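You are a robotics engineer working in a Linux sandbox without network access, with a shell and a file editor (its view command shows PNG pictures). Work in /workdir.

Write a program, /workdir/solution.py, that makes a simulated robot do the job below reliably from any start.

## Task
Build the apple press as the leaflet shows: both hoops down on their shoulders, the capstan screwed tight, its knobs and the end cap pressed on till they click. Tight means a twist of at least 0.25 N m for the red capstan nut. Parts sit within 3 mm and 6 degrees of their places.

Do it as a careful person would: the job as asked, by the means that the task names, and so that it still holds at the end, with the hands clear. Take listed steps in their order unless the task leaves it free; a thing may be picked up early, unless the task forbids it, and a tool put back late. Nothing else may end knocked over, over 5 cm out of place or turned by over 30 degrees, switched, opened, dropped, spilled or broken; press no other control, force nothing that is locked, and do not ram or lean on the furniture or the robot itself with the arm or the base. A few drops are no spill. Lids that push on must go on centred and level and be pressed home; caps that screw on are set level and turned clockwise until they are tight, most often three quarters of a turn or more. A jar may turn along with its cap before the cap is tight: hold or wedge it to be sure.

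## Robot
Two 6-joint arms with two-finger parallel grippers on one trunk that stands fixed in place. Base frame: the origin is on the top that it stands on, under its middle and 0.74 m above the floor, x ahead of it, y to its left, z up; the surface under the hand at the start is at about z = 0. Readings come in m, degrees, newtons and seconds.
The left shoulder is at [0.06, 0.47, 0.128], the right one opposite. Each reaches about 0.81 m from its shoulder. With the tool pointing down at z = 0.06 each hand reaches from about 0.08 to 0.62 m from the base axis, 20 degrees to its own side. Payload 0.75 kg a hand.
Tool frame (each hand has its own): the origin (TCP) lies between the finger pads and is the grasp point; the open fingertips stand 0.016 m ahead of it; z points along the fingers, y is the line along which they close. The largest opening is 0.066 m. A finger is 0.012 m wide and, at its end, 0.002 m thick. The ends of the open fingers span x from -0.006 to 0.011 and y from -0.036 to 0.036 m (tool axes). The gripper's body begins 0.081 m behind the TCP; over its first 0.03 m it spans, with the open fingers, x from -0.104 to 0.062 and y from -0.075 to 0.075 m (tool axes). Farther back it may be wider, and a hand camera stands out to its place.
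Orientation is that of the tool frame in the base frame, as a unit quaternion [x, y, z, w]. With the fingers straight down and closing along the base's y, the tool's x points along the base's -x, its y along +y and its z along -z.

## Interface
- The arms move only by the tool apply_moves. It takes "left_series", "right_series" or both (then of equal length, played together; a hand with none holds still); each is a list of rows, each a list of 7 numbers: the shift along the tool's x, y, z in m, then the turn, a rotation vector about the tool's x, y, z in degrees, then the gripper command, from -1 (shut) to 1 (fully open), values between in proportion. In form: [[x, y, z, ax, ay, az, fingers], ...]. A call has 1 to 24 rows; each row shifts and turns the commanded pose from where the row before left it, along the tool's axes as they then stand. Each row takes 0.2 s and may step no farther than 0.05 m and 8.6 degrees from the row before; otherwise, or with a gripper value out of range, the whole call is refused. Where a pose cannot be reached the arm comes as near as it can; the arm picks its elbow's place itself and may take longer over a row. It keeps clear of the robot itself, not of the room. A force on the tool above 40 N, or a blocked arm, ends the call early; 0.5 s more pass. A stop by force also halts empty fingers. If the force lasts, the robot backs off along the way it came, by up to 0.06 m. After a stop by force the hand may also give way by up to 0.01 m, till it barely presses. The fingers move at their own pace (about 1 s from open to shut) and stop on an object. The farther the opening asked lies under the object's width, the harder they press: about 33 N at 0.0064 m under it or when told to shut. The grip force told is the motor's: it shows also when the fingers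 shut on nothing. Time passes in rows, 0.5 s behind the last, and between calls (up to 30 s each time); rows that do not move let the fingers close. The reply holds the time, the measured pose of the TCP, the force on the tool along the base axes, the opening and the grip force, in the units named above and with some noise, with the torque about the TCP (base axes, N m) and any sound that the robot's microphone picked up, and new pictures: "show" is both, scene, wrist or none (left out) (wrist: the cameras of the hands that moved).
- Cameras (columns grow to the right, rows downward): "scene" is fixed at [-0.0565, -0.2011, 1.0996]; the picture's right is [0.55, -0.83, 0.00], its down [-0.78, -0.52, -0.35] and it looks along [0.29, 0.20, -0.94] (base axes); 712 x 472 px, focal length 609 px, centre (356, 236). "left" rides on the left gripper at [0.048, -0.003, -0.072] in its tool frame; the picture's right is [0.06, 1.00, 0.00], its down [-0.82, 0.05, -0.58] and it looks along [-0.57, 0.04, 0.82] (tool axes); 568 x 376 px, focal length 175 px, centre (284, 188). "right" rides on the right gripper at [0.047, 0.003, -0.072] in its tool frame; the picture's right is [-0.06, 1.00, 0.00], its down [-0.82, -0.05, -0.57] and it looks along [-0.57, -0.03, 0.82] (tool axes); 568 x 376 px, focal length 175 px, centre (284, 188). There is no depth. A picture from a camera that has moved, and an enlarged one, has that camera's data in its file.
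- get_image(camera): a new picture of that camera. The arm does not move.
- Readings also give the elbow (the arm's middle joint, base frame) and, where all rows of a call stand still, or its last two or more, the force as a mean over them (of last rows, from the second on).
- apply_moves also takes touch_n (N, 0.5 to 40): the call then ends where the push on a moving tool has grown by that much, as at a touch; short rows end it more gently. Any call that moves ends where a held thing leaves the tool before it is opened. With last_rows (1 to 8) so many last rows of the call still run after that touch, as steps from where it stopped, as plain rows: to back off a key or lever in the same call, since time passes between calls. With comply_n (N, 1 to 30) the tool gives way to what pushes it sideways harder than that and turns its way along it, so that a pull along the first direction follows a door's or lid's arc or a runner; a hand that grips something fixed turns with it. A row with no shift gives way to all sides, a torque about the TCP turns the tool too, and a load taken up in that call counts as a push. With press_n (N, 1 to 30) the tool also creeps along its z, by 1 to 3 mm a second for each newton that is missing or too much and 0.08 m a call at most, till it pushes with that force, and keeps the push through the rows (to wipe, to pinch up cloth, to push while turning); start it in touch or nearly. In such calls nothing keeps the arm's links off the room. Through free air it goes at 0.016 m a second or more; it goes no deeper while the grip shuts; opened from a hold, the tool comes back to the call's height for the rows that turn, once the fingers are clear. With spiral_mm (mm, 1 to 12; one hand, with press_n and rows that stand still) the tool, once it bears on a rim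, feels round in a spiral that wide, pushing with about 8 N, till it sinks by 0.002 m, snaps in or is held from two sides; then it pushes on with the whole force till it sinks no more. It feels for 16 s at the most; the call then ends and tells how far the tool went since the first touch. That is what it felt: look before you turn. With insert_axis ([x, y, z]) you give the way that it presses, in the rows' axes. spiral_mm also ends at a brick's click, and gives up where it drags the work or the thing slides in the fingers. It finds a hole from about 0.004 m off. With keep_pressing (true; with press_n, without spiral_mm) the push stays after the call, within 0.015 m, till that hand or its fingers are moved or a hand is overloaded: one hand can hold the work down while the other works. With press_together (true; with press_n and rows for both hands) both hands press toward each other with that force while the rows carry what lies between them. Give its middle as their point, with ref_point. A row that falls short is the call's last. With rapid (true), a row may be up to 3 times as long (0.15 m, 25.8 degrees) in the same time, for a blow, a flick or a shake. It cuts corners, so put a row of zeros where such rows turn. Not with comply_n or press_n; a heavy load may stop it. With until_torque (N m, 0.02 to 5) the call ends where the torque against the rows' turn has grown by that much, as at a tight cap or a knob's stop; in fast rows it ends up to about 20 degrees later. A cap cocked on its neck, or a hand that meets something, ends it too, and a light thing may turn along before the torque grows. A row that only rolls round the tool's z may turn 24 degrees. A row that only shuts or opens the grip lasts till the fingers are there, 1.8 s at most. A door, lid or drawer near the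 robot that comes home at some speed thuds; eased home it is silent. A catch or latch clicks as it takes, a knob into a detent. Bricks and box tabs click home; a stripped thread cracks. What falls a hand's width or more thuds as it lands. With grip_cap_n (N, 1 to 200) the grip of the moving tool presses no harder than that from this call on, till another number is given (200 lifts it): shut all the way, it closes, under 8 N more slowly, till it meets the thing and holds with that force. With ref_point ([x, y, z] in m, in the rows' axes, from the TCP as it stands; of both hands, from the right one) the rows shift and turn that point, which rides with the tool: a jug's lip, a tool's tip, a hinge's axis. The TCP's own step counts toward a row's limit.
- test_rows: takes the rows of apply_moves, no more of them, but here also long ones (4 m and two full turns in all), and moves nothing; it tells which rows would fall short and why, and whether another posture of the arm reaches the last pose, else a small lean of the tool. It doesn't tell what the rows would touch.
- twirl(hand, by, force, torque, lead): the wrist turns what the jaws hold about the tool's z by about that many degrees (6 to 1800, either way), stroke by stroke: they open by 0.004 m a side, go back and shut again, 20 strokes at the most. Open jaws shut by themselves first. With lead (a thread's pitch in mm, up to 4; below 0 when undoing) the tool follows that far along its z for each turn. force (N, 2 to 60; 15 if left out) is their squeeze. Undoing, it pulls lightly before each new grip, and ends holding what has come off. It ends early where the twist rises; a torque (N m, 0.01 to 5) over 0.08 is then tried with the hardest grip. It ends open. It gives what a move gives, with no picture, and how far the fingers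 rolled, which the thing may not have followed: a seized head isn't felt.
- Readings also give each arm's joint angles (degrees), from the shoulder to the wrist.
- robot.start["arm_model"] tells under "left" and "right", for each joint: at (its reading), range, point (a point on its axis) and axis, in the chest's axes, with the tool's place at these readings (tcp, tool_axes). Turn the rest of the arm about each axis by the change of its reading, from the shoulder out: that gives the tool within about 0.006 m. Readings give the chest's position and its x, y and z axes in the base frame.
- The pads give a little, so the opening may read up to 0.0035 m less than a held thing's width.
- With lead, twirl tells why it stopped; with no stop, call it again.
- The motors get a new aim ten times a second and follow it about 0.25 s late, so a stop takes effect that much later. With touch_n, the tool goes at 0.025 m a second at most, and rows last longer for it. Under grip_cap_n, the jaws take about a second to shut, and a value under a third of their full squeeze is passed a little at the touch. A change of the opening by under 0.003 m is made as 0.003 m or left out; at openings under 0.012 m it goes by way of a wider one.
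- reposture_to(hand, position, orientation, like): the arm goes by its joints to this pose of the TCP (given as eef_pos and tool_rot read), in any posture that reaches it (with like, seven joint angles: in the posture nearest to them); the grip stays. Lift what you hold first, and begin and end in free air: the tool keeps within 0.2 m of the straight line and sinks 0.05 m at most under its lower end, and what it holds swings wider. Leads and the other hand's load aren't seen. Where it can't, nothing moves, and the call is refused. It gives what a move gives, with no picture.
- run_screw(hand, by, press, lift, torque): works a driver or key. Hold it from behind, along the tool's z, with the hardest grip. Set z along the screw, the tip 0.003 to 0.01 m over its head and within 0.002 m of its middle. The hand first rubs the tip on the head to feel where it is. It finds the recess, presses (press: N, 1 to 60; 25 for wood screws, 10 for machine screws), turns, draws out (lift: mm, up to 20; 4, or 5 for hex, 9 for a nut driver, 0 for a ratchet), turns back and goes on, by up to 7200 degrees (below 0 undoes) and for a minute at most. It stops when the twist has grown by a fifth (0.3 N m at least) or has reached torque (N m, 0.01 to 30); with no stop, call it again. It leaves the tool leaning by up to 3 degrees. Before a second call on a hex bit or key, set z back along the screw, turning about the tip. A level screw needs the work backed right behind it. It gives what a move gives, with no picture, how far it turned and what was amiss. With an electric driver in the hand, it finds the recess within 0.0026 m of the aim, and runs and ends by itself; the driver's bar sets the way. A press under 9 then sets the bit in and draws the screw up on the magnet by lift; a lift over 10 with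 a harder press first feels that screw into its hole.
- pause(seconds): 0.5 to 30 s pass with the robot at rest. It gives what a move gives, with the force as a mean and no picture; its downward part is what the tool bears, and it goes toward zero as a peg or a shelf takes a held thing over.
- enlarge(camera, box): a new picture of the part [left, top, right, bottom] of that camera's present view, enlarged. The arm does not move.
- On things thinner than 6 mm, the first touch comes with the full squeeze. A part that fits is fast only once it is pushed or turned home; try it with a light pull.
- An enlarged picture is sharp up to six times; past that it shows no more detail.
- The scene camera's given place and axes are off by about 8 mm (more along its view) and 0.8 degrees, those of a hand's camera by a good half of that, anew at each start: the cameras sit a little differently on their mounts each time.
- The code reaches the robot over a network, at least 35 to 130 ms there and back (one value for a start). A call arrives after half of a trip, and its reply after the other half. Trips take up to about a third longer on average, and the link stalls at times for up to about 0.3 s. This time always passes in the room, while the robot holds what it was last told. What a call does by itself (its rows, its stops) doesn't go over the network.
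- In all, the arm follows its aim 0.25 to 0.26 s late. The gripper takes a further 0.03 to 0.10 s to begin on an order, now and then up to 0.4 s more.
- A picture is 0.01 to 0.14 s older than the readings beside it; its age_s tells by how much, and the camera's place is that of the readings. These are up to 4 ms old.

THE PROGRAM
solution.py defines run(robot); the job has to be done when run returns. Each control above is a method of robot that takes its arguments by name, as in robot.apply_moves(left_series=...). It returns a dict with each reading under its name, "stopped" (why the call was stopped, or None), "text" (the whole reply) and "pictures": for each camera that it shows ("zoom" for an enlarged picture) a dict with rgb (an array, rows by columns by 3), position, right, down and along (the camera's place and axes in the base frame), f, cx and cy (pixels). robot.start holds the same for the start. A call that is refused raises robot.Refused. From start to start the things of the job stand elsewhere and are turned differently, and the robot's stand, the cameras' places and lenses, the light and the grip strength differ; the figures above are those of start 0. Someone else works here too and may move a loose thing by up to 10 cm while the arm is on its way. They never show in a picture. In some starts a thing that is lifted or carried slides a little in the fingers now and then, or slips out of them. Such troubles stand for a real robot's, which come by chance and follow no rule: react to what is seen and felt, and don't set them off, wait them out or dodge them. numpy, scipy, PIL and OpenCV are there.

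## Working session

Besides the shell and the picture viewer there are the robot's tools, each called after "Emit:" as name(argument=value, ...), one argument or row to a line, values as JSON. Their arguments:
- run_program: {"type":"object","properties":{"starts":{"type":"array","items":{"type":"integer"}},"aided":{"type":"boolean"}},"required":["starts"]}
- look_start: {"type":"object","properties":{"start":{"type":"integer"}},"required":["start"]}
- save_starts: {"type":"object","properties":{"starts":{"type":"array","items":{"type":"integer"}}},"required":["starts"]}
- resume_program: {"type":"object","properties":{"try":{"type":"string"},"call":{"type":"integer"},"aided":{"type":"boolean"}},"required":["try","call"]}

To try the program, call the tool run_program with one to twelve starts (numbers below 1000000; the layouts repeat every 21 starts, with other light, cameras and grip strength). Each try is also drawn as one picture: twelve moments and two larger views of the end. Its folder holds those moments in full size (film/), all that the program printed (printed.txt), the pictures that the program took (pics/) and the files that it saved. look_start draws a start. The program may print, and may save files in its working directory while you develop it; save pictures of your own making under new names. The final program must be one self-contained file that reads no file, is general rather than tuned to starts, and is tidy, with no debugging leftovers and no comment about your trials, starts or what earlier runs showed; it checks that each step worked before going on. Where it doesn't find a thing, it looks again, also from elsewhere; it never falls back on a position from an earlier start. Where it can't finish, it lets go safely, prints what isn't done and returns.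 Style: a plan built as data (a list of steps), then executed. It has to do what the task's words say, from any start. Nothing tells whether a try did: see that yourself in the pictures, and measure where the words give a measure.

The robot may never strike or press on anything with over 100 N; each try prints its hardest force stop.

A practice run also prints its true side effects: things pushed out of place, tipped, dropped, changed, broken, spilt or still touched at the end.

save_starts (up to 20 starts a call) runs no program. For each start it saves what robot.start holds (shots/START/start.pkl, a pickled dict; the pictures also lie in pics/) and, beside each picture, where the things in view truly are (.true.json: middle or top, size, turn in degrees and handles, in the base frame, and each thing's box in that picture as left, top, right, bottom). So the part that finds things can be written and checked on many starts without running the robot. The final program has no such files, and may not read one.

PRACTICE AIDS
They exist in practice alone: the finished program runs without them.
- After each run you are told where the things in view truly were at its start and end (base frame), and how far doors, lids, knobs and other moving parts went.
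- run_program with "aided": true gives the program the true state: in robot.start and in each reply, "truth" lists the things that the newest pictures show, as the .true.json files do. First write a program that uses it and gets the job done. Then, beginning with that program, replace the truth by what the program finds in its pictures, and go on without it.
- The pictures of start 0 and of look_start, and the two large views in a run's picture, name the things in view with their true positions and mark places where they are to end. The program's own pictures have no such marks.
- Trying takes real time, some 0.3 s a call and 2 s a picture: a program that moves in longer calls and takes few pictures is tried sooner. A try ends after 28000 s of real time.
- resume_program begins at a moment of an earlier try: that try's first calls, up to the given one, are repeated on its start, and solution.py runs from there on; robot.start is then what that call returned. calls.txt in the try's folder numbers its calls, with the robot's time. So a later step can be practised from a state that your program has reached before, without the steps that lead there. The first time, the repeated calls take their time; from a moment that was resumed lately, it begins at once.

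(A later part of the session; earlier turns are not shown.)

```bash
cd /workdir && cat src/60_cell.py
```

```text
# ---------------------------------------------------------------- knowing where things are

PAN_VIEWS = ((0, 0.22, 0.24, 0), (35, 0.2, 0.2, 70), (35, 0.09, 0.25, 140), (0, 0.06, 0.24, -30), (-40, 0.1, 0.25, -140),
             (-35, 0.2, 0.21, -70), (0, 0.3, 0.19, 30), (10, 0.12, 0.3, 0))     # bearing, distance, height, spin
ERROR_SPREADS = np.r_[[0.05] * 6, [0.005] * 3, [0.008] * 3, [0.004] * 3, [0.015] * 12]
NUDGE_SPREADS = [0.003] * 3 + [0.012] * 3
SEAT_SPREADS = [0.0012, 0.0012, 0.003, 0.04, 0.04, 0.1]
GRIP_SPREADS = np.array([0.002, 0.0006, 0.002, 0.02, 0.06, 0.02])


def facing(point, place, spin):
    """The tool's pose at a place from which the hand's camera sees the point just above the fingers."""
    way = unit(point - place)
    return shift(*place) @ turn(np.arctan2(way[1], way[0]) * Z) @ turn(np.arccos(way[2]) * Y) @ turn(spin * Z) @ turn(0.2 * Y)


def turned_to(picture, thing):
    """The camera's pose, turned so that the thing's silhouette covers most of its colour."""
    small = picture.shrunk(min(1, 600 / picture.size[0]))
    image, corner = stamp(small, thing.kind.mesh, inv(small.pose) @ thing.pose)
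    slack = np.full(2, int(0.12 * small.f))
    values = window(tints(small)[thing.kind.tint] - np.float32(0.4), corner - slack, image.shape[::-1] + 2 * slack)
    place = cv2.minMaxLoc(cv2.matchTemplate(values, image.astype(np.float32), cv2.TM_CCORR))[3]
    was = small.project(thing.middle)
    return picture.pose @ turn_onto(*(unit(np.r_[pixel - small.centre, small.f]) for pixel in (was + place - slack, was)))


def whitened(covariance, error):
    return np.linalg.solve(np.linalg.cholesky(covariance), error)


class Cell:
    """The robot, and what it knows of the things on its bench."""

    def __init__(self, robot):
        self.robot = robot
        self.arms = [Arm(robot, 'left'), Arm(robot, 'right')]
        self.bench = Thing(STAND, np.eye(4))
        self.fixed, self.built, self.loose = [self.bench], [], []
        self.pan = None
        self.askew = np.eye(4)      # from the scene camera's given pose to its true one

    def things(self):
        return self.fixed + [self.pan] * bool(self.pan) + self.built + self.loose

    def missing(self, least=SURE):
        """The kinds of the parts whose places aren't known that surely, one entry for each part."""
        known = [thing.kind for thing in self.built + self.loose if thing.rating > least]
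        known += [arm.load.kind for arm in self.arms if arm.load]
        return [kind for kind in LOOSE for _ in range(kind.count - known.count(kind))]

    def displace(self, thing, move):
        for moved in [thing] + self.built * (thing is self.pan):
            moved.pose = move @ moved.pose

    # moving

    def travel(self, arm, joints, alone=True):
        """Takes an arm to these joint angles; unless both are needed, the other one gets out of the way first."""
        other = self.arms[self.arms[0] is arm]
        if alone:
            self.park(other)
        if arm.adrift:
            arm.anchor()
        middles, radii = arm_spheres(other, other.joints, other.opening, other.load)
        shell = middles[0, :, None] + radii[:, None, None] * unit(np.array(list(itertools.product((-1, 0, 1), repeat=3))))
        height = PARTS_TOP if self.pan else LEAFLET_TOP
        stopped = arm.follow(Space(self.things(), [shell.reshape(-1, 3)]).route(arm, joints, height))
        if stopped:
            raise Trouble(f'the {arm.side} arm was stopped on its way: {stopped}')

    def park(self, arm):
        if not arm.parked:
            self.travel(arm, PARKED, alone=False)

    # pictures

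    def overhead(self):
        """The scene camera's view, put together from enlarged pictures."""
        whole = self.robot.get_image(camera='scene')['pictures']['scene']['rgb']
        high, wide = whole.shape[0] // 4, whole.shape[1] // 4
        tiles, rows = [], []
        for top in range(0, 4 * high, high):
            rows.append([])
            for left in range(0, 4 * wide, wide):
                tiles.append(self.robot.enlarge(camera='scene', box=[left, top, left + wide, top + high])['pictures']['zoom'])
                ratios = (whole[top:top + high, left:left + wide] + 1.0) / (cv2.resize(tiles[-1]['rgb'], (wide, high)) + 1.0)
                rows[-1].append(np.minimum(tiles[-1]['rgb'] * np.median(ratios, axis=(0, 1)), 255).astype(np.uint8))
        picture = Picture(dict(tiles[0], rgb=np.vstack([np.hstack(row) for row in rows])))
        picture.pose = picture.told @ self.askew
        return picture

    def shoot(self, arm, points=None, margin=8):
        """A picture of the hand's camera, enlarged to these points or else to the view ahead of the fingers."""
        lens = arm.lens
        if points is None:
            middle, half = lens.size * [0.5, 0], lens.size * 0.36
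        else:
            pixels = np.clip(lens.pixels(carry(inv(arm.camera()), points)), 0, lens.size)
            middle = (pixels.min(0) + pixels.max(0)) / 2
            half = lens.size / 2 * np.clip(((np.ptp(pixels, axis=0) + 2 * margin) / lens.size).max(), 1 / 6, 1)
        middle = np.clip(middle, half, lens.size - half)
        picture = Picture(self.robot.enlarge(camera=arm.side, box=np.r_[middle - half, middle + half].tolist())['pictures']['zoom'])
        picture.pose, picture.doubt = arm.camera(), 0.003
        hand = inv(picture.pose) @ arm.tool()
        picture.covers = [(finger_mesh(arm.opening + 0.002 * bool(arm.load)), hand)]
        if arm.load:
            picture.covers.append((arm.load.kind.mesh, hand @ arm.load.pose))
        return picture

    def blockers(self, picture, middle, but=None):
        back = inv(picture.pose)
        return [(thing.kind.mesh, back @ thing.pose) for thing in self.things() if thing is not but
                and thing.kind is not STAND and np.linalg.norm(thing.middle - middle) < 0.12 + thing.kind.mesh.radius]

    def sight(self, arm, picture, thing, slack=0.006, but=None):
        """Corrects the arm's pose and the thing's place by a picture of the hand's camera; gives the match's score.

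        The topmost parts on the pan count as marks of the pan, of which they hide much.
        """
        tool, middle = arm.tool(), thing.middle
        marks = [thing] + [part for part in self.built if thing is self.pan and part is not but and part.kind not in (DRAIN, STAVE, KNOB)][-3:]

        def moves(x):
            return tool @ twist(x[:6]) @ inv(tool), about(middle, flat(*x[6:]))

        def poses_of(x):
            nudge, move = moves(x)
            return [inv(nudge @ picture.pose) @ move @ mark.pose for mark in marks]

        reach = max(slack * picture.f / np.linalg.norm(middle - picture.pose[:3, 3]), 6)
        found = fit([(picture, mark.kind.mesh, picture.covers + self.blockers(picture, middle, mark)) for mark in marks], poses_of,
                    NUDGE_SPREADS + [slack / 2, slack / 2, 0.03 if thing.kind.turns < 24 else 1e-4], np.geomspace(reach, 3, 3))
        score = max(found.score, found.scores[0])
        if score > DOUBTFUL:
            nudge, move = moves(found.x)
            arm.nudge, picture.pose = nudge @ arm.nudge, nudge @ picture.pose
            self.displace(thing, move)
        return score

    def examine(self, arm, thing, guesses=()):
        """A built part as the hand's camera shows it: close to its pose or, if that fits clearly better, to a guess."""
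        guesses = [np.eye(4), *guesses]
        picture = self.shoot(arm, np.vstack([self.pan.points, *(carry(thing.pose @ guess, thing.kind.mesh.points) for guess in guesses)]), 4)
        self.sight(arm, picture, self.pan, 0.004, thing)
        back, scale = inv(picture.pose), picture.f / np.linalg.norm(thing.middle - picture.pose[:3, 3])
        targets = [(picture, thing.kind.mesh, picture.covers + self.blockers(picture, thing.middle, thing))]
        seen = []
        for guess in guesses:
            found = fit(targets, lambda x: [back @ thing.pose @ guess @ twist(x)], SEAT_SPREADS, np.geomspace(max(0.006 * scale, 4), 3, 3))
            seen.append(Thing(thing.kind, thing.pose @ guess @ twist(found.x), found.score))
        return max(seen, key=lambda option: option.rating + 0.06 * (option is seen[0]))

    def gauge(self, arm, picture, slacks=(1.0, 3.0)):
        """Measures how the part lies in the hand; a wider slack counts only if it fits clearly better. Gives the score."""
        load, (fingers, hand) = arm.load, picture.covers[0]
        middle = carry(arm.tool() @ load.pose, load.kind.mesh.middle)
        scale, found = picture.f / np.linalg.norm(middle - picture.pose[:3, 3]), None
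        for slack in slacks:
            wider = fit([(picture, load.kind.mesh, [(fingers, hand)] + self.blockers(picture, middle))],
                        lambda x: [hand @ about(PAD, twist(x)) @ load.pose], slack * GRIP_SPREADS,
                        np.geomspace(max(slack * 0.005 * scale, 3), 3, 3))
            if found is None or wider.score > found.score + 0.09:
                found = wider
        if found.score > DOUBTFUL:
            load.pose = about(PAD, twist(found.x)) @ load.pose
            picture.covers[1] = load.kind.mesh, hand @ load.pose
        return found.score

    # the start

    def find_fixed(self, picture):
        search = Search(picture, self.things())
        for kind, least in ((LEAFLET, 0.17), (PAN, DOUBTFUL), (RACK, DOUBTFUL)):
            if not any(thing.kind is kind for thing in self.things()):
                for thing in search.find([kind], least)[:1]:
                    if kind is PAN:
                        self.pan = thing
                    else:
                        self.fixed.append(thing)

    def find_fingers(self, arm):
        """Where the camera sits on the hand, as the fingertips show it."""
        targets = []
        for opening in (0.03, WIDEST):
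            arm.grip(opening)
            arm.send([arm.aim] * 2)
            picture = self.shoot(arm, carry(arm.tool(), [[0, 0.04, 0.018], [0, -0.04, 0.018], [-0.01, 0, -0.01]]))
            targets.append((picture, finger_mesh(arm.opening, False), []))
        found = fit(targets, lambda x: [inv(twist(x) @ arm.mount)] * 2, ERROR_SPREADS[6:12], (60, 30, 12, 5))
        arm.errors[6:12] = found.x
        return found

    def view_pan(self, arm):
        """Looks at the pan from many postures; gives the joints, the pan's pose to the camera and its covariance."""
        views, middle = [], self.pan.pose[:3, 3]
        toward, space = unit((middle - arm.shoulder) * [1, 1, 0]), Space(self.things(), floor=PARTS_TOP)
        for bearing, distance, height, spin in PAN_VIEWS:
            place = middle - distance * carry(turn(arm.sign * bearing * DEG * Z), toward) + height * Z
            joints = arm.joints_for(facing(middle + 0.04 * Z, place, arm.sign * spin * DEG))
            if space.gaps(arm, joints, WIDEST)[0] > 0.025:
                self.travel(arm, joints)
                picture = self.shoot(arm, self.pan.points, 22)
                seen = inv(turned_to(picture, self.pan)) @ self.pan.pose
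                found = fit([(picture, PAN.mesh, picture.covers)], lambda x: [seen @ twist(x)], [0.01] * 3 + [0.05] * 3, (24, 12, 6, 3))
                if found.score > SURE:
                    views.append((arm.joints, seen @ twist(found.x), found.covariance + np.diag([0.2 * MM] * 3 + [0.08 * DEG] * 3) ** 2))
        return views

    def calibrate(self):
        """Finds the arms' errors and the pan's place together; tells whether the views agree."""
        mounts = [self.find_fingers(arm) for arm in self.arms]
        views = [self.view_pan(arm) for arm in self.arms]
        self.park(self.arms[1])

        def residuals(x):
            back, parts = inv(self.pan.pose @ flat(*x[-3:])), []
            for arm, errors, mount, seen in zip(self.arms, x[:-3].reshape(2, -1), mounts, views):
                cameras = arm.camera(np.array([view[0] for view in seen]), errors)
                parts += [whitened(covariance, six_of(back @ camera @ pose)) for camera, (_, pose, covariance) in zip(cameras, seen)]
                parts += [whitened(mount.covariance, errors[6:12] - mount.x), errors / ERROR_SPREADS]
            return np.concatenate([*parts, x[-3:] / [0.02, 0.02, 0.1]])

        if min(map(len, views)) < 4:
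            return False
        result = least_squares(residuals, np.r_[self.arms[0].errors, self.arms[1].errors, 0, 0, 0], loss='soft_l1', x_scale=0.01, max_nfev=40)
        if np.percentile(np.abs(result.fun), 90) > 4:
            return False
        self.pan.pose = self.pan.pose @ flat(*result.x[-3:])
        for arm, errors in zip(self.arms, result.x[:-3].reshape(2, -1)):
            arm.errors = errors
        return True

    def begin(self):
        """Clears the view, finds the pan and calibrates arms and cameras on it."""
        for arm in self.arms:
            self.park(arm)
        for _ in range(3):
            self.pan, self.fixed = None, self.fixed[:1]
            self.find_fixed(self.overhead())
            if self.pan and self.calibrate():
                break
        else:
            raise Trouble('the pan was not found')
        picture = self.overhead()
        start = turned_to(picture, self.pan)
        found = fit([(picture, PAN.mesh, [])], lambda x: [inv(about(self.pan.middle, twist(x)) @ start) @ self.pan.pose],
                    [0.008] * 3 + [0.014] * 3, (16, 8, 4))
        picture.pose = about(self.pan.middle, twist(found.x)) @ start
        self.askew, self.fixed = inv(picture.told) @ picture.pose, self.fixed[:1]
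        self.find_fixed(picture)
        self.take_stock(picture)

    # the loose parts

    def review(self, picture, reach=np.inf):
        """Brings the loose things within reach of the camera up to date with a picture, and adds those that were missing."""
        def distance(thing):
            return np.linalg.norm(thing.middle - picture.pose[:3, 3])

        search, close = Search(picture, [thing for thing in self.things() if thing not in self.loose]), reach < np.inf
        for thing in sorted(self.loose, key=distance):
            share = search.shows(thing)
            if distance(thing) < reach and share > 0.5:
                seen = search.confirm(thing)
                if seen.rating > DOUBTFUL:
                    thing.pose, thing.rating = seen.pose, max(seen.rating, thing.rating) + 0.08 * close
                elif share > 0.8 and (close or search.shows(thing, 'bench') > 0.5):
                    self.loose.remove(thing)
                    continue
                elif share > 0.8:
                    thing.rating = min(thing.rating, SURE)
            search.accept(thing)
        self.loose += search.find(self.missing())
        for kind in LOOSE:
            rivals = sorted((thing for thing in self.loose if thing.kind is kind), key=lambda thing: -thing.rating)
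            used = [thing.kind for thing in self.built + [arm.load for arm in self.arms if arm.load]].count(kind)
            for thing in rivals[kind.count - used:]:
                self.loose.remove(thing)

    def look_at(self, point):
        """Turns the camera of the nearer free hand that can do it to a place; gives its arm, if there is one."""
        space = Space(self.things(), floor=PARTS_TOP)
        for arm in sorted(self.arms, key=lambda arm: np.linalg.norm(arm.shoulder - point)):
            toward = unit((point - arm.shoulder) * [1, 1, 0])
            for back, height in ((0.02, 0.19), (0.08, 0.19), (0.15, 0.2), (0.05, 0.25), (-0.05, 0.22), (0.22, 0.22)):
                joints = arm.joints_for(facing(point, point - back * toward + height * Z, 0) @ turn(0.15 * Y))
                if not arm.load and space.gaps(arm, joints, WIDEST)[0] > 0.025:
                    arm.fingers, arm.nudge = WIDEST, np.eye(4)
                    self.travel(arm, joints)
                    return arm
        return None

    def inspect(self, point):
        arm = self.look_at(point)
        if arm:
            self.review(self.shoot(arm), 0.4)

    def take_stock(self, picture=None):
        """Finds the loose parts from above; the hands look for those that are hidden or unclear there."""
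        if picture is None:
            for arm in self.arms:
                self.park(arm)
            picture = self.overhead()
        self.review(picture)
        spots = np.array([(x, y, 0) for x in np.arange(0.04, 0.6, 0.17) for y in np.arange(-0.42, 0.45, 0.21)])
        for thing in [thing for thing in self.loose if thing.rating <= SURE]:
            if thing in self.loose and thing.rating <= SURE:
                self.inspect(thing.middle * [1, 1, 0])
        racks = [thing.pose[:3, 3] for thing in self.fixed if thing.kind is RACK and STAVE in self.missing(0)]
        bench = cv2.blur(cv2.dilate(tints(picture.shrunk(0.1))['bench'].astype(np.float32), disc(4)), (25, 25))
        pixels = picture.project(spots)
        clear = picture.sample(bench, 0.1 * pixels[None])[0] * picture.inside(pixels, 100)
        for point in racks + list(spots[np.argsort(clear - 0.3 * (spots[:, 1] > 0) + 0.3 * spots[:, 0])]):
            if self.missing(0):
                self.inspect(point)
```

```bash
cd /workdir && cat src/70_hands.py src/72_push.py src/75_screw.py
```

```text
# ---------------------------------------------------------------- taking and putting down

DOWN = -Z
STAVES_TOP = SOLE * MM + STAVE.height


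def creep(arm, pose, **options):
    """Goes slowly to a pose unless it meets something hard; gives the distance that is left."""
    arm.move(pose, 0.005, touch_n=20, **options)
    return np.linalg.norm(arm.miss(pose))


def settle(arm, pose, tolerance=0.0012, point=PAD, tries=4):
    """Goes to a pose in free air, and again as long as the arm comes to rest too far from it."""
    for _ in range(tries):
        if np.linalg.norm(arm.miss(pose, point)) > tolerance and arm.move(pose):
            raise Trouble('the hand met something')


def close_on(arm, thing, grasp):
    """Takes the open fingers from where they look at a thing to its grasp, and shuts them."""
    pose = thing.pose @ grasp.pose
    settle(arm, pose @ shift(z=-0.6 * HOVER), 0.0025, tries=2)
    for _ in range(3):
        if not 0.0018 < creep(arm, pose) < 0.007:
            break
    if arm.miss(pose) @ pose[:3, 2] > 0.004 or np.linalg.norm(arm.miss(pose)) > 0.006:
        raise Trouble(f'the fingers did not get round the {thing.kind.name}')
    arm.grip(0)
    if not -0.005 < arm.opening - grasp.width < 0.003:
        arm.grip(grasp.width + APPROACH)
        raise Trouble(f'the fingers missed the {thing.kind.name}')


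def draw_back(arm, way=None):
    """Draws the hand back along its fingers or else this way, and towards the shoulder if the arm is too short otherwise."""
    tool = arm.tool()
    way, home = -tool[:3, 2] if way is None else way, unit((arm.shoulder - tool[:3, 3]) * [1, 1, 0])
    for back, inward in ((HOVER, 0), (0.8 * HOVER, 0), (0.8 * HOVER, 0.005), (0.6 * HOVER, 0.007), (0.4 * HOVER, 0.007)):
        pose = shift(*back * way + inward * home) @ tool
        if arm.allows(arm.joints_for(pose)):
            arm.move(pose, 0.009)
            return


def let_go(arm, wider=RELEASE):
    arm.grip(arm.opening + wider + 0.001)
    arm.load = None
    draw_back(arm)


def take(cell, arm, thing, grasp):
    """Grasps a loose thing and lifts it; tells whether it was still where the grasp was planned for."""
    planned = thing.pose
    arm.fingers, arm.nudge = min(grasp.width + APPROACH, WIDEST), np.eye(4)
    cell.travel(arm, arm.joints_for(planned @ grasp.pose @ shift(z=-HOVER)))
    for _ in range(2):
        cell.review(cell.shoot(arm), 0.3)
        if thing not in cell.loose or np.linalg.norm(thing.pose[:3, 3] - planned[:3, 3]) > 0.02:
            return False
        if cell.sight(arm, cell.shoot(arm, thing.points, 12), thing) > DOUBTFUL:
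            break
    else:
        cell.loose.remove(thing)
        return False
    if thing.kind.turns == 24 and thing.upright:
        thing.pose = frame(planned[:3, :3], thing.pose[:3, 3])
    close_on(arm, thing, grasp)
    held = inv(arm.tool()) @ thing.pose
    held[1, 3] -= (held @ grasp.pose)[1, 3]
    cell.loose.remove(thing)
    arm.load = Thing(thing.kind, held)
    if arm.move(shift(z=LIFT) @ arm.tool(), 0.007):
        raise Trouble(f'the {thing.kind.name} did not come up')
    return True


def held(arm):
    """The grasp as it turned out."""
    return Grasp(inv(arm.load.pose), arm.opening + 0.001)


def plan_pick(cell, kind, seat):
    """The journey to the seat and its first grasp; standing parts come first, and a tight squeeze last."""
    if not any(thing.kind is kind for thing in cell.loose):
        cell.take_stock()
    parts = [thing for thing in cell.loose if thing.kind is kind]
    standing = [thing for thing in parts if thing.upright]
    for some, brush in ((standing, 0), (parts * (parts != standing), 0), (parts, 0.003), (parts, 0.007)):
        if some:
            journey = Journey(Ways(cell.things(), brush), cell.arms, some, seat)
            pick = journey.first_pick()
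            if pick.cost < np.inf:
                return journey, pick
    raise Trouble(f'no {kind.name} was found that a hand can bring')


def fetch(cell, kind, seat):
    """Takes whichever part of this kind has the easiest way to the seat, anew if need be; gives the arm that holds it."""
    for _ in range(7):
        journey, pick = plan_pick(cell, kind, seat)
        (arm, grasp), pick.thing.pose = pick.hold, pick.pose
        if take(cell, arm, pick.thing, grasp):
            cell.gauge(arm, cell.shoot(arm, load_points(arm), 12), (1.5, 4))
            journey.ways = Ways(cell.things())
            cost = journey.ways.put(arm, seat, kind, held(arm)).cost + grasp.penalty
            stop = journey.stop(arm, held(arm), cell.bench) if cost > RELAY + journey.direct.min() else Choice()
            if cost < stop.cost + RELAY:
                return arm
            if stop.seat is None:
                raise Trouble(f'the {kind.name} lies badly in the hand')
            Placing(cell, arm, stop.seat).set_down()
    raise Trouble(f'the {kind.name} was never where it had been seen')


def put_aside(cell, arm):
    """Stands the held part on the roomiest spot of the bench that the hand can bring it to."""
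    ways, kind = Ways(cell.things()), arm.load.kind
    stops, costs = bench_stops(cell.things(), kind)

    def finish(index):
        seat = Seat(cell.bench, stops[index] @ kind.twins, 0, clear=0.02)
        return Choice(costs[index] + ways.put(arm, seat, kind, held(arm)).cost, seat=seat)

    choice = cheapest(costs + bench_strains(arm, kind, held(arm), stops), finish)
    if choice.seat is None:
        raise Trouble(f'there is no place to put the {kind.name} down')
    Placing(cell, arm, choice.seat).set_down()


def load_points(arm):
    return carry(arm.tool() @ arm.load.pose, arm.load.kind.mesh.points)


class Placing:
    """Takes the part that a hand holds to its seat."""

    def __init__(self, cell, arm, seat):
        self.cell, self.arm, self.seat, self.kind = cell, arm, seat, arm.load.kind
        self.choice = Ways(cell.things()).put(arm, seat, self.kind, held(arm))
        if self.choice.pose is None:
            raise Trouble(f'the {self.kind.name} lies badly in the hand')
        self.foot = self.kind.mesh.middle * [1, 1, 0]

    @property
    def place(self):
        return self.seat.base.pose @ self.choice.pose

    @property
    def point(self):
        """The middle of the part's foot in the tool's frame."""
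        return carry(self.arm.load.pose, self.foot)

    def tool_at(self, height, x=0.0, y=0.0):
        return self.place @ shift(x, y, height) @ inv(self.arm.load.pose)

    def offset(self):
        """Where the part's foot is, seen from its place."""
        return carry(inv(self.place) @ self.arm.tool(), self.point) - self.foot

    def look(self, slack, grip_slacks):
        """Measures the held part and the base that it goes on in one picture."""
        cell, arm, base = self.cell, self.arm, self.seat.base
        picture = cell.shoot(arm, np.vstack([load_points(arm), base.points]), 4)
        if cell.gauge(arm, picture, grip_slacks) < DOUBTFUL / 2:
            raise Trouble(f'the {self.kind.name} does not show in the hand')
        if cell.sight(arm, picture, base, slack) < DOUBTFUL:
            raise Trouble(f'the {base.kind.name} does not show where it was')

    def line_up(self, height, tolerance, x=0.0, y=0.0):
        """Brings the foot to this height over its place."""
        arm, goal = self.arm, self.tool_at(height, x, y)
        for attempt in range(4):
            off = arm.miss(goal, self.point)
            if attempt == 0 or abs(off[2]) > 0.0012 + tolerance or np.hypot(*off[:2]) > 0.004:
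                if arm.move(goal, 0.008):
                    raise Trouble(f'the {self.kind.name} met something on its way')
            elif np.hypot(*off[:2]) > tolerance:
                arm.inch(self.point, off)

    def present(self):
        """Brings the part by way of its door to just above the seat's mouth."""
        x, y, z = self.choice.door
        self.arm.nudge = np.eye(4)
        self.cell.travel(self.arm, self.arm.joints_for(self.tool_at(self.seat.entry + z, x, y)))
        self.look(0.006, (0.5, 2))
        if any(self.choice.door):
            self.line_up(self.seat.entry + z, 0.004, x, y)
        self.line_up(self.seat.entry, 0.002)

    def feel_in(self, depth=0.0055):
        """Sets the part lightly on the mouth and, unless it goes in at once, feels round; tells whether it is in."""
        arm, mouth = self.arm, self.seat.mouth
        self.line_up(mouth + 0.0035, 0.0006)
        arm.move(shift(*arm.miss(self.tool_at(mouth - 0.0025), self.point) * [0.3, 0.3, 1]) @ arm.tool(), 0.003, free=False)
        if self.offset()[2] > mouth - 0.004:
            shares = np.linspace(0, 1, 23)[1:]
            spiral = 0.003 * np.minimum(1.3 * shares, 8 * (1 - shares)) * np.exp(17j * shares)
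            heights = mouth - 0.002 - (depth - 0.002) * shares
            arm.follow(arm.joints_for(np.array([self.tool_at(h, s.real, s.imag) for h, s in zip(heights, spiral)])), free=False)
        return self.offset()[2] < mouth - depth / 2

    def enter(self):
        for attempt in range(6):
            if attempt % 2 == 0:
                self.present()
            self.look(0.003, (0.1, 1.5))
            if self.feel_in():
                return
            self.arm.move(shift(z=self.seat.entry - self.offset()[2]) @ self.arm.tool(), 0.005)
        raise Trouble(f'the {self.kind.name} did not go in')

    def insert(self):
        """Puts the part in, and lowers it as far as the hand has room."""
        self.enter()
        if self.offset()[2] > self.choice.drop + 0.003:
            creep(self.arm, self.tool_at(self.choice.drop + 0.001), free=False)

    def drape(self):
        """Lowers a hoop round the staves, step by step, till it has passed the last ledge above its shoulders."""
        self.present()
        for height, tolerance in ((STAVES_TOP + 0.007 - self.place[2, 3], 0.0015), (self.seat.drop + 0.012, 0.0008)):
            self.look(0.003, (0.3, 1.5))
            self.line_up(height, tolerance)
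        self.look(0.003, (0.3, 1.5))
        self.arm.move(self.tool_at(self.seat.drop), 0.002, free=False)

    def set_down(self):
        """Stands the part on the bench."""
        cell, arm = self.cell, self.arm
        arm.nudge = np.eye(4)
        cell.travel(arm, arm.joints_for(shift(z=self.seat.entry) @ self.tool_at(0)))
        cell.gauge(arm, cell.shoot(arm, load_points(arm), 12))
        settle(arm, shift(z=0.008) @ self.tool_at(0), 0.002, tries=2)
        creep(arm, shift(z=-0.003) @ self.tool_at(0), free=False)
        off = carry(arm.tool() @ arm.load.pose, self.foot) - carry(self.place, self.foot)
        let_go(arm)
        cell.loose.append(Thing(self.kind, shift(*off[:2]) @ self.place))


# ---------------------------------------------------------------- pushing home

TIP = np.array([3.3, 0, 14.7]) * MM     # the fingers' ends in the tool's frame


def station(cell, options, costs, opening, but=None):
    """Takes the hand that is best for it to just behind one of the options, which are pairs of an arm and a pose."""
    space = Space([thing for thing in cell.things() if thing is not but])

    def finish(index):
        arm, pose = options[index]
        gaps = space.gaps(arm, arm.joints_for(backed(pose, np.linspace(0.002, HOVER, 5))), opening)
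        return Choice(costs[index] + 0.2 * cramp(gaps.min(), 0.001) + 0.6 * arm.parked, hold=options[index])

    choice = cheapest(costs, finish)
    if choice.hold is None:
        raise Trouble('no hand can get at the press')
    arm, pose = choice.hold
    arm.fingers = opening
    cell.travel(arm, arm.joints_for(pose @ shift(z=-HOVER)))
    return arm, pose


def push(cell, part, spot, opening, most):
    """Pushes down on a spot of a built part with the fingers' ends, harder and harder till it clicks or gives way."""
    options, costs = [], []
    for arm, spin, lean in itertools.product(cell.arms, np.arange(0, 360, 30) * DEG, np.arange(-40, 41, 10) * DEG):
        corner = TIP + np.clip(lean / (20 * DEG), -1, 1) * 0.004 * X
        options.append((arm, shift(*carry(part.pose, spot)) @ turn(spin * Z) @ turn((np.pi - lean) * Y) @ shift(*-corner)))
        costs.append(strain(arm, backed(options[-1][1], (0, HOVER))).max() + 4 * lean ** 2)
    arm, pose = station(cell, options, costs, opening, part)
    pose = shift(*-carry(part.pose, spot)) @ pose
    seen = cell.examine(arm, part)
    pose = shift(*carry((seen if seen.rating > DOUBTFUL else part).pose, spot)) @ pose
    settle(arm, shift(z=0.006) @ pose, 0.001)
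    clicks = arm.clicks
    creep(arm, shift(z=-0.003) @ pose, free=False)
    for force in np.arange(min(8, most), most + 1, 3):
        if arm.clicks == clicks and np.linalg.norm(arm.force) < 33 and np.linalg.norm(arm.miss(pose)) < 0.009:
            arm.lean(TIP, force * DOWN)
    arm.lean(TIP, 0 * DOWN, rows=2)
    draw_back(arm)


def see(cell, part, guesses):
    """A built part as a hand's camera shows it, from above if it is unclear from where the hand stands."""
    near = [arm for arm in cell.arms if np.linalg.norm(arm.tool()[:3, 3] - part.middle) < 0.18]
    seen = cell.examine(near[0], part, guesses) if near else Thing(part.kind, part.pose, 0)
    arm = cell.look_at(part.middle) if seen.rating < DOUBTFUL else None
    return max(seen, cell.examine(arm, part, guesses), key=lambda option: option.rating) if arm else seen


def slide_home(cell, part):
    """Checks that a part has gone down to its place."""
    seen = see(cell, part, [shift(z=height) for height in np.arange(0.006, 0.05, 0.006)])
    if seen.rating < DOUBTFUL or np.linalg.norm(seen.middle - part.middle) > 0.004:
        print('unclear', part.kind.name, seen.rating, seen.middle - part.middle)


def click_home(cell, part):
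    """Presses a knob or the cap on till the microphone tells that it is home."""
    fastened = sum(thing.kind in (KNOB, CAP) for thing in cell.built)
    for _ in range(3):
        if sum(arm.clicks for arm in cell.arms) >= fastened:
            return
        slide_home(cell, part)
        push(cell, part, part.kind.height * Z, 0.006, 32)
    raise Trouble(f'the {part.kind.name} did not click')


# ---------------------------------------------------------------- the capstan

STROKE = np.arange(0, 331, 7.5) * DEG
PITCH, HUB, NUT_TIGHT = 0.002, 0.031, 0.137
SPINS = [turn(angle * DEG * Z) for angle in range(-84, 96, 12) if angle]
HUB_GRASPS = grasps((0, 0, 13), HUB / MM, (0, 180, -20, 20, 160, 200), np.arange(-40, 41, 10) * DEG)


def round_spindle(cell, tool, angle, sink=0.0):
    """The tool's pose after a clockwise turn with the nut."""
    return about(cell.pan.pose[:3, 3], flat(0, 0, -angle, -sink - PITCH * angle / (2 * np.pi))) @ tool


def span(cell, arm, tool):
    """How far an arm can turn the nut from this pose."""
    easy = strain(arm, np.array([round_spindle(cell, tool, angle) for angle in STROKE])) < 4
    return STROKE[max(np.append(easy, False).argmin() - 1, 0)]


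def measure_nut(cell, nut, seen):
    """Takes over how high the nut stands and how it is turned."""
    if seen.rating < DOUBTFUL:
        raise Trouble('the capstan does not show on the spindle')
    nut.pose = cell.pan.pose @ flat(0, 0, yaw_of(inv(cell.pan.pose) @ seen.pose), max(seen.pose[2, 3], NUT_TIGHT))


def grip_hub(cell, nut):
    """Takes the nut's hub with the hand that gets the longest stroke."""
    holds = list(itertools.product(cell.arms, HUB_GRASPS))
    options = [(arm, nut.pose @ grasp.pose) for arm, grasp in holds]
    costs = [6 + 0.7 * grasp.penalty - span(cell, arm, nut.pose @ grasp.pose) for arm, grasp in holds]
    arm, pose = station(cell, options, costs, HUB + APPROACH)
    grasp = Grasp(inv(nut.pose) @ pose, HUB)
    measure_nut(cell, nut, cell.examine(arm, nut))
    close_on(arm, nut, grasp)
    return arm


def wind(cell, arm, nut):
    """Turns the gripped nut as far as the arm goes, gently where it is nearly down; tells whether it is tight."""
    start = arm.tool()
    whole = span(cell, arm, start)
    free = np.clip((nut.pose[2, 3] - NUT_TIGHT - 0.0012) / PITCH * 2 * np.pi, 0, whole)
    angles = np.r_[np.arange(0, free, 7.5 * DEG), np.arange(free, whole + 1e-6, 3.5 * DEG)][1:]
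    poses = [round_spindle(cell, start, angle, min(0.003, 0.008 * angle)) for angle in angles]
    tight = bool(poses and arm.follow(arm.joints_for(np.array(poses)), free=False, until_torque=0.35)) and tighten(cell, arm)
    nut.pose = round_spindle(cell, nut.pose, (0.1 - yaw_of(arm.tool() @ inv(start))) % (2 * np.pi) - 0.1)
    return tight


def tighten(cell, arm):
    """Turns on in small steps till the twist stays well over what is asked; tells whether it got there.

    Where the nut sticks, the hand eases off and tries again, since the whole press would turn under more twist.
    """
    start, angle, twists = arm.tool(), 0.0, [0.0]
    while min(twists[-6:]) < 0.58 and sum(twist > 1.25 for twist in twists) < 5:
        angle += (1.5 if twists[-1] < 1.25 else -3) * DEG
        joints = arm.joints_for(round_spindle(cell, start, angle, 0.002))
        if len(twists) > 100 or not arm.allows(joints, -2 * DEG) or arm.follow([joints] * 3, free=False):
            return False
        twists.append(arm.torque[2])
    return True


def screw_down(cell, nut):
    """Screws the nut down stroke by stroke, and tightens it."""
    tight = False
    for _ in range(30):
        measure_nut(cell, nut, see(cell, nut, SPINS))
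        if tight:
            break
        arm = grip_hub(cell, nut)
        tight = wind(cell, arm, nut)
        let_go(arm, APPROACH)
    if not tight or nut.pose[2, 3] > NUT_TIGHT + 0.004:
        raise Trouble('the capstan did not get tight on the washer')
```

```bash
cd /workdir && cat src/80_plan.py x/dev.py build.py
```

```text
# ---------------------------------------------------------------- the job

POCKETS = np.array([turn(k * 45 * DEG * Z) @ shift(BASKET * MM, 0, SOLE * MM) for k in range(8)])
PINS = [shift(0.0521 * side, 0, 0.0159) for side in (1, -1)]


def pocket(pan, pose):
    return Seat(pan, pose[None], (RIM - SOLE) * MM, 0.008, doors=((0, 0, 0), (0.035, 0, 0.005), (0, 0, 0.085)))


def hardest_pocket(cell, kind):
    """The empty pocket that would be hardest to get at once all the others are filled."""
    staves = [Thing(STAVE, cell.pan.pose @ pose) for pose in POCKETS]
    filled = [thing for thing in cell.built if thing.kind is STAVE]
    ways, costs = Ways([thing for thing in cell.things() if thing not in filled] + staves), {}
    waiting = [thing.middle for thing in cell.loose if thing.kind is STAVE] or [cell.pan.middle]
    far = {arm: np.mean(np.linalg.norm(waiting - arm.shoulder, axis=1) > 0.6) for arm in cell.arms}
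    for k, stave in enumerate(staves):
        if all(np.linalg.norm(stave.middle - thing.middle) > 0.02 for thing in filled):
            costs[k] = np.inf
            for arm, grasp in sorted(itertools.product(cell.arms, STAVE.grasps), key=lambda pair: pair[1].penalty):
                extra = grasp.penalty + RELAY * far[arm]
                costs[k] = min(costs[k], extra + ways.put(arm, pocket(cell.pan, POCKETS[k]), STAVE, grasp, costs[k] - extra, stave).cost)
    return pocket(cell.pan, POCKETS[max(costs, key=costs.get)])


def on_axis(height, drop=0, clear=10):
    """A seat round the spindle, in mm: how high it is, how far the part may slide to it, and the room to line it up."""
    def seat(cell, kind):
        staves = tuple(thing for thing in cell.built if thing.kind is STAVE and kind in (BLACK_HOOP, SILVER_HOOP))
        poses = np.array([flat(0, 0, yaw, height * MM) for yaw in np.arange(0, 360, 15) * DEG])
        return Seat(cell.pan, poses, (SPINDLE_TOP - height) * MM, drop * MM, clear * MM, yielding=staves)
    return seat


def free_pin(cell, kind):
    nut = next(thing for thing in cell.built if thing.kind is CAPSTAN)
    knobs = [thing.pose[:3, 3] for thing in cell.built if thing.kind is KNOB]
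    pins = [pin for pin in PINS if all(np.linalg.norm((nut.pose @ pin)[:3, 3] - knob) > 0.03 for knob in knobs)]
    return Seat(nut, np.concatenate([pin @ kind.twins for pin in pins]), 0.0161)


@dataclass
class Step:
    title: str
    kind: Kind
    seat: Callable          # picks the seat for the part
    put: Callable           # brings the held part into it
    finish: Callable        # gets the part home, and checks that it is


PLAN = [
    Step('drain plate', DRAIN, on_axis(SOLE, 90), Placing.insert, slide_home),
    *(Step(f'stave {number}', STAVE, hardest_pocket, Placing.insert, slide_home) for number in range(1, 9)),
    Step('black hoop', BLACK_HOOP, on_axis(58, 35, 18), Placing.drape, slide_home),
    Step('silver hoop', SILVER_HOOP, on_axis(100, 10.5, 18), Placing.drape, slide_home),
    Step('press plate', PRESS_PLATE, on_axis(44, 80), Placing.insert, slide_home),
    Step('lower block', BLOCK, on_axis(72, 60), Placing.insert, slide_home),
    Step('upper block', BLOCK, on_axis(100, 30), Placing.insert, slide_home),
    Step('washer', WASHER, on_axis(128, 30), Placing.insert, slide_home),
    Step('capstan', CAPSTAN, on_axis(147), Placing.insert, screw_down),
    Step('first knob', KNOB, free_pin, Placing.insert, click_home),
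    Step('second knob', KNOB, free_pin, Placing.insert, click_home),
    Step('end cap', CAP, on_axis(160), Placing.insert, click_home),
]
FAULTS = (Trouble, ValueError, cv2.error)       # a picture or a fit that makes no sense raises one of the last two


def clear_hands(cell):
    """Gets both hands out of whatever they are in, and empty to their places at the sides."""
    for arm in cell.arms:
        if not arm.parked:
            if not arm.load and arm.fingers == 0:
                arm.grip(arm.opening + RELEASE)
            if Space(cell.things()).room(arm, arm.joints[None], arm.opening, arm.load)[0][0] < 0.015:
                draw_back(arm, Z if arm.load else None)
        if arm.load:
            put_aside(cell, arm)
    for arm in cell.arms:
        cell.park(arm)


def perform(cell, step):
    """Carries out a step; after a mishap it looks at everything afresh and goes on from what it finds."""
    part = None
    for attempt in range(7):
        try:
            if attempt:
                clear_hands(cell)
                cell.take_stock()
            if part not in cell.built:
                seat = step.seat(cell, step.kind)
                placing = Placing(cell, fetch(cell, step.kind, seat), seat)
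                step.put(placing)
                part = Thing(step.kind, placing.place)
                cell.built.append(part)
                let_go(placing.arm)
            step.finish(cell, part)
            return
        except (*FAULTS, cell.robot.Refused) as fault:
            print(f'{step.title}: {fault}')
    raise Trouble(f'gave up at the {step.title}')


def run(robot):
    cell, steps = Cell(robot), list(PLAN)
    try:
        cell.begin()
        while steps:
            perform(cell, steps[0])
            steps.pop(0)
    except (*FAULTS, robot.Refused) as fault:
        print(fault)
    for _ in range(3):
        with contextlib.suppress(*FAULTS, robot.Refused):
            clear_hands(cell)
    print('Not done: ' + ', '.join(step.title for step in steps) + '.' if steps else 'The press is built.')


# ======================= development harness (not part of the final program)
import os, pickle, time, traceback, base64
np.set_printoptions(precision=2, suppress=True, linewidth=220)
KINDS = {k.name: k for k in LOOSE + [PAN, LEAFLET, RACK, STAND]}
STATE = None
class Spy:
    def __init__(s, robot, calls=0):
        s.r, s.start, s.Refused, s.n, s.t = robot, robot.start, robot.Refused, calls, robot.start['time']
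        global SPY; SPY = s; os.makedirs('dbg', exist_ok=True)
    def __getattr__(s, name):
        def call(**k):
            r = getattr(s.r, name)(**k); s.n += 1; s.t = r.get('time', s.t); s.last = r
            if name not in ('enlarge', 'get_image'):
                hs = [h for h in ('left', 'right') if h + '_series' in k] or [k.get('hand', 'left')]; h = hs[0]
                o = {a: (np.round(b, 3).tolist() if isinstance(b, (list, float)) else b) for a, b in k.items() if 'series' not in a}
                extra = [l for l in r['text'].split('\n') if not l.startswith(('left_', 'right_', 'time', 'chest', 'left joints', 'right joints'))]
                log(f"  {name[:5]} {'+'.join(x[0] for x in hs)} n={len(k.get(h + '_series', []))} {o or ''} p={np.array(r[h + '_eef_pos']) * 1000} F={np.array(r.get(h + '_mean force', r[h + '_ft_force']))} T={np.array(r[h + '_ft_torque'])} o={r[h + '_opening'] * 1000:.1f} {' '.join(extra)[:300]}")
            return r
        return call
def log(*a):
    with open('log.txt', 'a') as f: print(f'{SPY.n} {SPY.t:.0f}s', *a, file=f)
def overlay(name, pic, items, note=''):
    k = min(1, 1100 / pic.size[0]); im = cv2.resize(pic.rgb, None, fx=k, fy=k, interpolation=cv2.INTER_AREA)
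    for mesh, pose, bl in items:
        o = Outline(pic, mesh, pose, bl, 3, most=400); m = o.match(np.zeros(len(o.pixels)), 1.2)[2]
        for p, v in zip(o.pixels, m):
            u, w = np.round((p + .5) * k - .5).astype(int); im[w, u] = (0, 255, 0) if v > .3 else (0, 120, 255)
    cv2.putText(im, f'{SPY.n} {name} {note}', (4, 14), 0, .5, (255, 255, 0), 1, 16)
    cv2.imwrite(f'dbg/{SPY.n:04d}_{name}.jpg', im[..., ::-1], [1, 93])
def fmt(pose): s = six_of(pose); return f'{s[:3] / MM}{s[3:] / DEG}'
_sight, _gauge, _review = Cell.sight, Cell.gauge, Cell.review
def sight_(s, arm, pic, thing, *a, **k):
    t0, p0 = arm.tool(), thing.pose; r = _sight(s, arm, pic, thing, *a, **k)
    log(f'sight {thing.kind.name} {r:.2f} tool moved {(arm.tool() - t0)[:3, 3] / MM} {rotvec(arm.tool() @ inv(t0)) / DEG} thing {(thing.pose - p0)[:2, 3] / MM} {wrap(yaw_of(thing.pose) - yaw_of(p0)) / DEG:.1f}')
    items = [(thing.kind.mesh, inv(pic.pose) @ thing.pose, pic.covers + s.blockers(pic, thing.middle, thing))]
    if arm.load: items.append((*pic.covers[1], pic.covers[:1]))
    overlay('sight', pic, items, f'{r:.2f}'); return r
def gauge_(s, arm, pic, *a, **k):
    p0 = arm.load.pose; r = _gauge(s, arm, pic, *a, **k)
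    log(f'gauge {arm.load.kind.name} {r:.2f} {fmt(shift(*-PAD) @ arm.load.pose @ inv(p0) @ shift(*PAD))}')
    overlay('gauge', pic, [(*pic.covers[1], pic.covers[:1])], f'{r:.2f}'); return r
def review_(s, pic, *a, **k):
    was = {t: t.pose for t in s.loose}; _review(s, pic, *a, **k)
    log('review: lost', [(t.kind.name, (t.middle * 1000).round().tolist()) for t in was if t not in s.loose], 'new', [(t.kind.name, round(float(t.rating), 2), (t.middle * 1000).round().tolist()) for t in s.loose if t not in was],
        'moved', np.array([np.linalg.norm((t.pose - was[t])[:3, 3]) / MM for t in was if t.pose is not was[t]]).round(), 'missing', [k.name for k in s.missing()])
    overlay('review', pic, [(t.kind.mesh, inv(pic.pose) @ t.pose, pic.covers) for t in s.things() if t.kind is not STAND and pic.inside(pic.project(t.middle)) and carry(inv(pic.pose), t.middle)[2] > .06])
Cell.sight, Cell.gauge, Cell.review = sight_, gauge_, review_
_examine = Cell.examine
def examine_(s, arm, thing, *a, **k):
    r = _examine(s, arm, thing, *a, **k)
    log(f'examine {thing.kind.name} {r.rating:.2f} moved {fmt(inv(thing.pose) @ r.pose)} at {fmt(inv(s.pan.pose) @ r.pose)}')
    pic = s.last_shot; overlay('examine', pic, [(thing.kind.mesh, inv(pic.pose) @ r.pose, pic.covers + s.blockers(pic, thing.middle, thing))], f'{r.rating:.2f}'); return r
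_shoot = Cell.shoot
def shoot_(s, *a, **k):
    s.last_shot = _shoot(s, *a, **k); return s.last_shot
Cell.examine, Cell.shoot = examine_, shoot_
_send = Arm.send
def send_(s, *a, **k):
    r = _send(s, *a, **k)
    if True:
        P = s.nominal(s.joints + 1e-5 * np.eye(7, 6)); J = np.array([np.r_[(p - P[6])[:3, 3], rotvec(p @ inv(P[6]))] for p in P[:6]]) / 1e-5
        with open('kp.txt', 'a') as f: print(SPY.n, int(s.side == 'right') + 2 * s.adrift, *s.joints, *(s.aim - s.joints), *(J @ np.r_[s.force, s.torque]), file=f)
    return r
Arm.send = send_
_follow = Arm.follow
def follow_(s, path, *a, **k):
    r = _follow(s, path, *a, **k); log(f'    miss {(s.tool(path[-1]) - s.tool())[:3, 3] / MM} q {(path[-1] - s.joints) / DEG} at {(s.joints / DEG).round()}'); return r
Arm.follow = follow_
def pack(v):
    if isinstance(v, Lag): return {'lag': dict(vars(v))}
    if isinstance(v, Thing): return ('thing', v.kind.name, v.pose, v.rating)
    return [pack(u) for u in v] if isinstance(v, list) else v
def unpack(v):
    if isinstance(v, dict) and 'lag' in v: l = Lag(); vars(l).update(v['lag']); return l
    if isinstance(v, tuple) and len(v) == 4 and isinstance(v[0], str) and v[0] == 'thing': return Thing(KINDS[v[1]], v[2], v[3])
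    return [unpack(u) for u in v] if isinstance(v, list) else v
def save(cell, tag):
    st = dict(n=SPY.n, tag=tag, cell={k: pack(v) for k, v in vars(cell).items() if k not in ('robot', 'arms', 'last_shot')},
              arms=[{k: pack(v) for k, v in vars(a).items() if k not in ('robot', 'lens', 'reply')} for a in cell.arms],
              pics={a.side: dict(f=a.lens.f, cx=a.lens.centre[0] + .5, cy=a.lens.centre[1] + .5, size=a.lens.size) for a in cell.arms})
    pickle.dump(st, open(f'state_{SPY.n:04d}.pkl', 'wb')); log('=====', tag)
def restore(robot, st):
    cell = Cell.__new__(Cell); cell.robot = robot; vars(cell).update({k: unpack(v) for k, v in st['cell'].items()}); cell.arms = []; cell.bench = cell.fixed[0]
    for d in st['arms']:
        a = Arm.__new__(Arm); vars(a).update({k: unpack(v) for k, v in d.items()}); a.robot = robot; p = st['pics'][a.side]
        a.lens = Picture(dict(p, rgb=np.zeros((*p['size'][::-1], 3), np.uint8), right=X, down=Y, along=Z, position=0 * X)); cell.arms.append(a)
    return cell
def opening(robot):
    """The cell, fresh or restored."""
    if STATE:
        st = pickle.loads(base64.b64decode(STATE)); cell = restore(Spy(robot, st['n']), st)
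        for a in cell.arms: a.read(robot.start)
        return cell
    cell = Cell(Spy(robot)); cell.begin(); log('errors', *[f'{a.errors[:6] / DEG} {a.errors[6:9] / MM} {a.errors[12:15] / MM} {a.errors[15:] / DEG} lag {(a.lag.sizes.T / DEG).round(2).tolist()}' for a in cell.arms])
    save(cell, 'begun'); return cell
def snap(cell, name='snap', size=0.13, z=0.08):
    pic = Picture(cell.robot.get_image(camera='scene')['pictures']['scene']); pic.pose = pic.told @ cell.askew
    c = pic.project(cell.pan.pose[:3, 3] + z * Z); h = np.array([1.5, 1]) * size * pic.f / 1.05
    r = cell.robot.enlarge(camera='scene', box=np.clip(np.r_[c - h, c + h], 0, np.r_[pic.size, pic.size]).tolist())
    cv2.imwrite(f'dbg/{SPY.n:04d}_{name}.jpg', r['pictures']['zoom']['rgb'][..., ::-1], [1, 93])
    if 'truth' in r: log('truth', [(t['name'][:9], np.round(carry(inv(cell.pan.pose), t['centre']) * 1000).tolist(), t['tilt']) for t in r['truth'] if np.linalg.norm((t['centre'] - cell.pan.pose[:3, 3])[:2]) < .1 and ('stave' not in t['name'] or abs(t['centre'][2] - .075) > .001) and 'pan' not in t['name']])
_print = print
def print(*a, **k):
    if 'file' in k: return _print(*a, **k)
    import sys
    log('PRINT', *a)
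    if sys.exc_info()[0] not in (None, Trouble): log(traceback.format_exc())
    _print(SPY.n, *a)
for _n in ('line_up', 'feel_in', 'insert', 'drape'):
    def _w(f, n):
        def g(s, *a, **k):
            r = f(s, *a, **k); log(n, r, s.offset() / MM, 'tilt', rotvec(inv(s.place) @ s.arm.tool() @ s.arm.load.pose) / DEG, 'drop', s.choice.drop, s.choice.door); return r
        return g
    setattr(Placing, _n, _w(getattr(Placing, _n), _n))
for _s in PLAN: _s.put = getattr(Placing, _s.put.__name__)
_take = take
def take(cell, arm, thing, grasp):
    log('TAKE', arm.side, thing.kind.name, fmt(thing.pose), 'tool z', (thing.pose @ grasp.pose)[:3, 2], 'w', grasp.width); return _take(cell, arm, thing, grasp)
_clear = clear_hands
def clear_hands(cell):
    save(cell, 'clearing'); _clear(cell); snap(cell)
def experiment(cell):
    try:
        for step in PLAN[len(cell.built):]:
            perform(cell, step); save(cell, step.title + ' done')
        print('BUILT')
    finally:
        clear_hands(cell)
def run(robot):
    try:
        experiment(opening(robot))
    except Exception as e:
        log(traceback.format_exc()); print('EXC', repr(e)[:200])
    log('cpu', time.process_time())
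import sys,glob,base64
# python3 build.py [NN] [extra.py ...] [state.pkl] : src modules (+ extras) -> solution.py
A=sys.argv[1:]; upto=[a for a in A if a.isdigit()]
mods=[f for f in sorted(glob.glob('/workdir/src/[0-9]*.py')) if not upto or int(f.split('/')[-1][:2])<=int(upto[0])]
s=''.join(open(f).read() for f in mods+[a for a in A if a.endswith('.py')])
for a in A:
    if a.endswith('.pkl'): s+='\nSTATE=%r\n'%base64.b64encode(open(a,'rb').read())
open('/workdir/solution.py','w').write(s); compile(s,'solution.py','exec')
```

```bash
cd /workdir && python3 build.py x/dev.py && cat t_ways.py | head -50
```

```text
from cal import *
import json,sys
class Rb:
    def __init__(s,st): s.start=st
def truth_things(s):
    T=json.load(open(f'shots/{s}/pics/000_scene.true.json')); T=T if isinstance(T,list) else T['things']
    names={'black':BLACK_HOOP,'brass':WASHER,'capstan':CAPSTAN,'beech':BLOCK,'silver':SILVER_HOOP,'drain':DRAIN,'wooden':PRESS_PLATE}
    out=[]
    for t in T:
        P=flat(*t['centre'][:2],(t['yaw']+90)*DEG,t['foot_top_z'][0])
        if 'pan' in t['name']: pan=Thing(PAN,P@shift(.0105))
        elif 'stave' in t['name']: out.append(Thing(STAVE,P@shift(-.0095) if t['tilt']<5 else P@STAVE.rests[1]))
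        else: out+=[Thing(k,P) for n,k in names.items() if n in t['name']]
    x,y=pan.pose[:2,3]
    return pan,[Thing(STAND,np.eye(4)),Thing(LEAFLET,flat(x+.215,y-.02))],out
def make(s):
    cell=Cell(Rb(pickle.load(open(f'shots/{s}/start.pkl','rb')))); cell.pan,cell.fixed,cell.loose=truth_things(s); return cell
def lean_of(g): return np.arctan2(g.pose[2,0],-g.pose[2,2])/DEG
def do(cell,kind,seat,tag):
    print(tag,end=':')
    for hop in range(4):
        parts=[t for t in cell.loose if t.kind is kind]
        if not parts: print('none',end=' | '); return
        t0=time.time(); J=Journey(cell.things(),cell.arms,parts,seat); p=J.first_pick()
        if p.cost==np.inf: print('FAIL',J.direct.min(),end=' | '); cell.loose.remove(parts[0]); break
        a,g=p.hold; cell.loose.remove(p.thing); J.ways=Ways(cell.things()); put=J.ways.put(a,seat,kind,g); cost=put.cost+g.penalty
        stop=J.stop(a,g,cell.bench) if cost>RELAY+J.direct.min() else Choice()
        print(f'{a.side[0]}{lean_of(g):.0f}w{g.width*1000:.0f} c{p.cost:.1f}'+(f' d{put.drop*1000:.0f}' if put.drop else ''),end='')
        if cost<stop.cost+RELAY: print(end=' | '); break
        if stop.seat is None: print('NOSTOP',end=' | '); break
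        cell.loose.append(Thing(kind,stop.seat.poses[0])); print(f' >{(stop.seat.poses[0][:2,3]*1000).round()} {time.time()-t0:.0f}s> ',end='')
    cell.built.append(Thing(kind,seat.base.pose@seat.poses[0]))
if __name__=='__main__':
  for s in map(int,sys.argv[1:]):
    cell=make(s); t0=time.time(); pan=cell.pan; print(s,pan.pose[:2,3],end=' ')
    st=lambda k,z,d: do(cell,k,on_axis(z,SPINDLE_TOP,d)(cell,k),k.name)
    st(DRAIN,25,90)
    for k in range(8):
        seat=hardest_pocket(cell,STAVE); do(cell,STAVE,seat,'%d'%(wrap(yaw_of(pan.pose@seat.poses[0]))/DEG))
    do(cell,BLACK_HOOP,Seat(pan,shift(z=.09)@BLACK_HOOP.twins,.082,0.02),'black'); cell.built[-1].pose[2,3]=.0553
    do(cell,SILVER_HOOP,Seat(pan,shift(z=.0973)@SILVER_HOOP.twins,.075,0.025),'silver')
    st(PRESS_PLATE,43,80); st(BLOCK,71,60); st(BLOCK,99,30); st(WASHER,127,30)
    print('%.0f s'%(time.time()-t0),flush=True)
```

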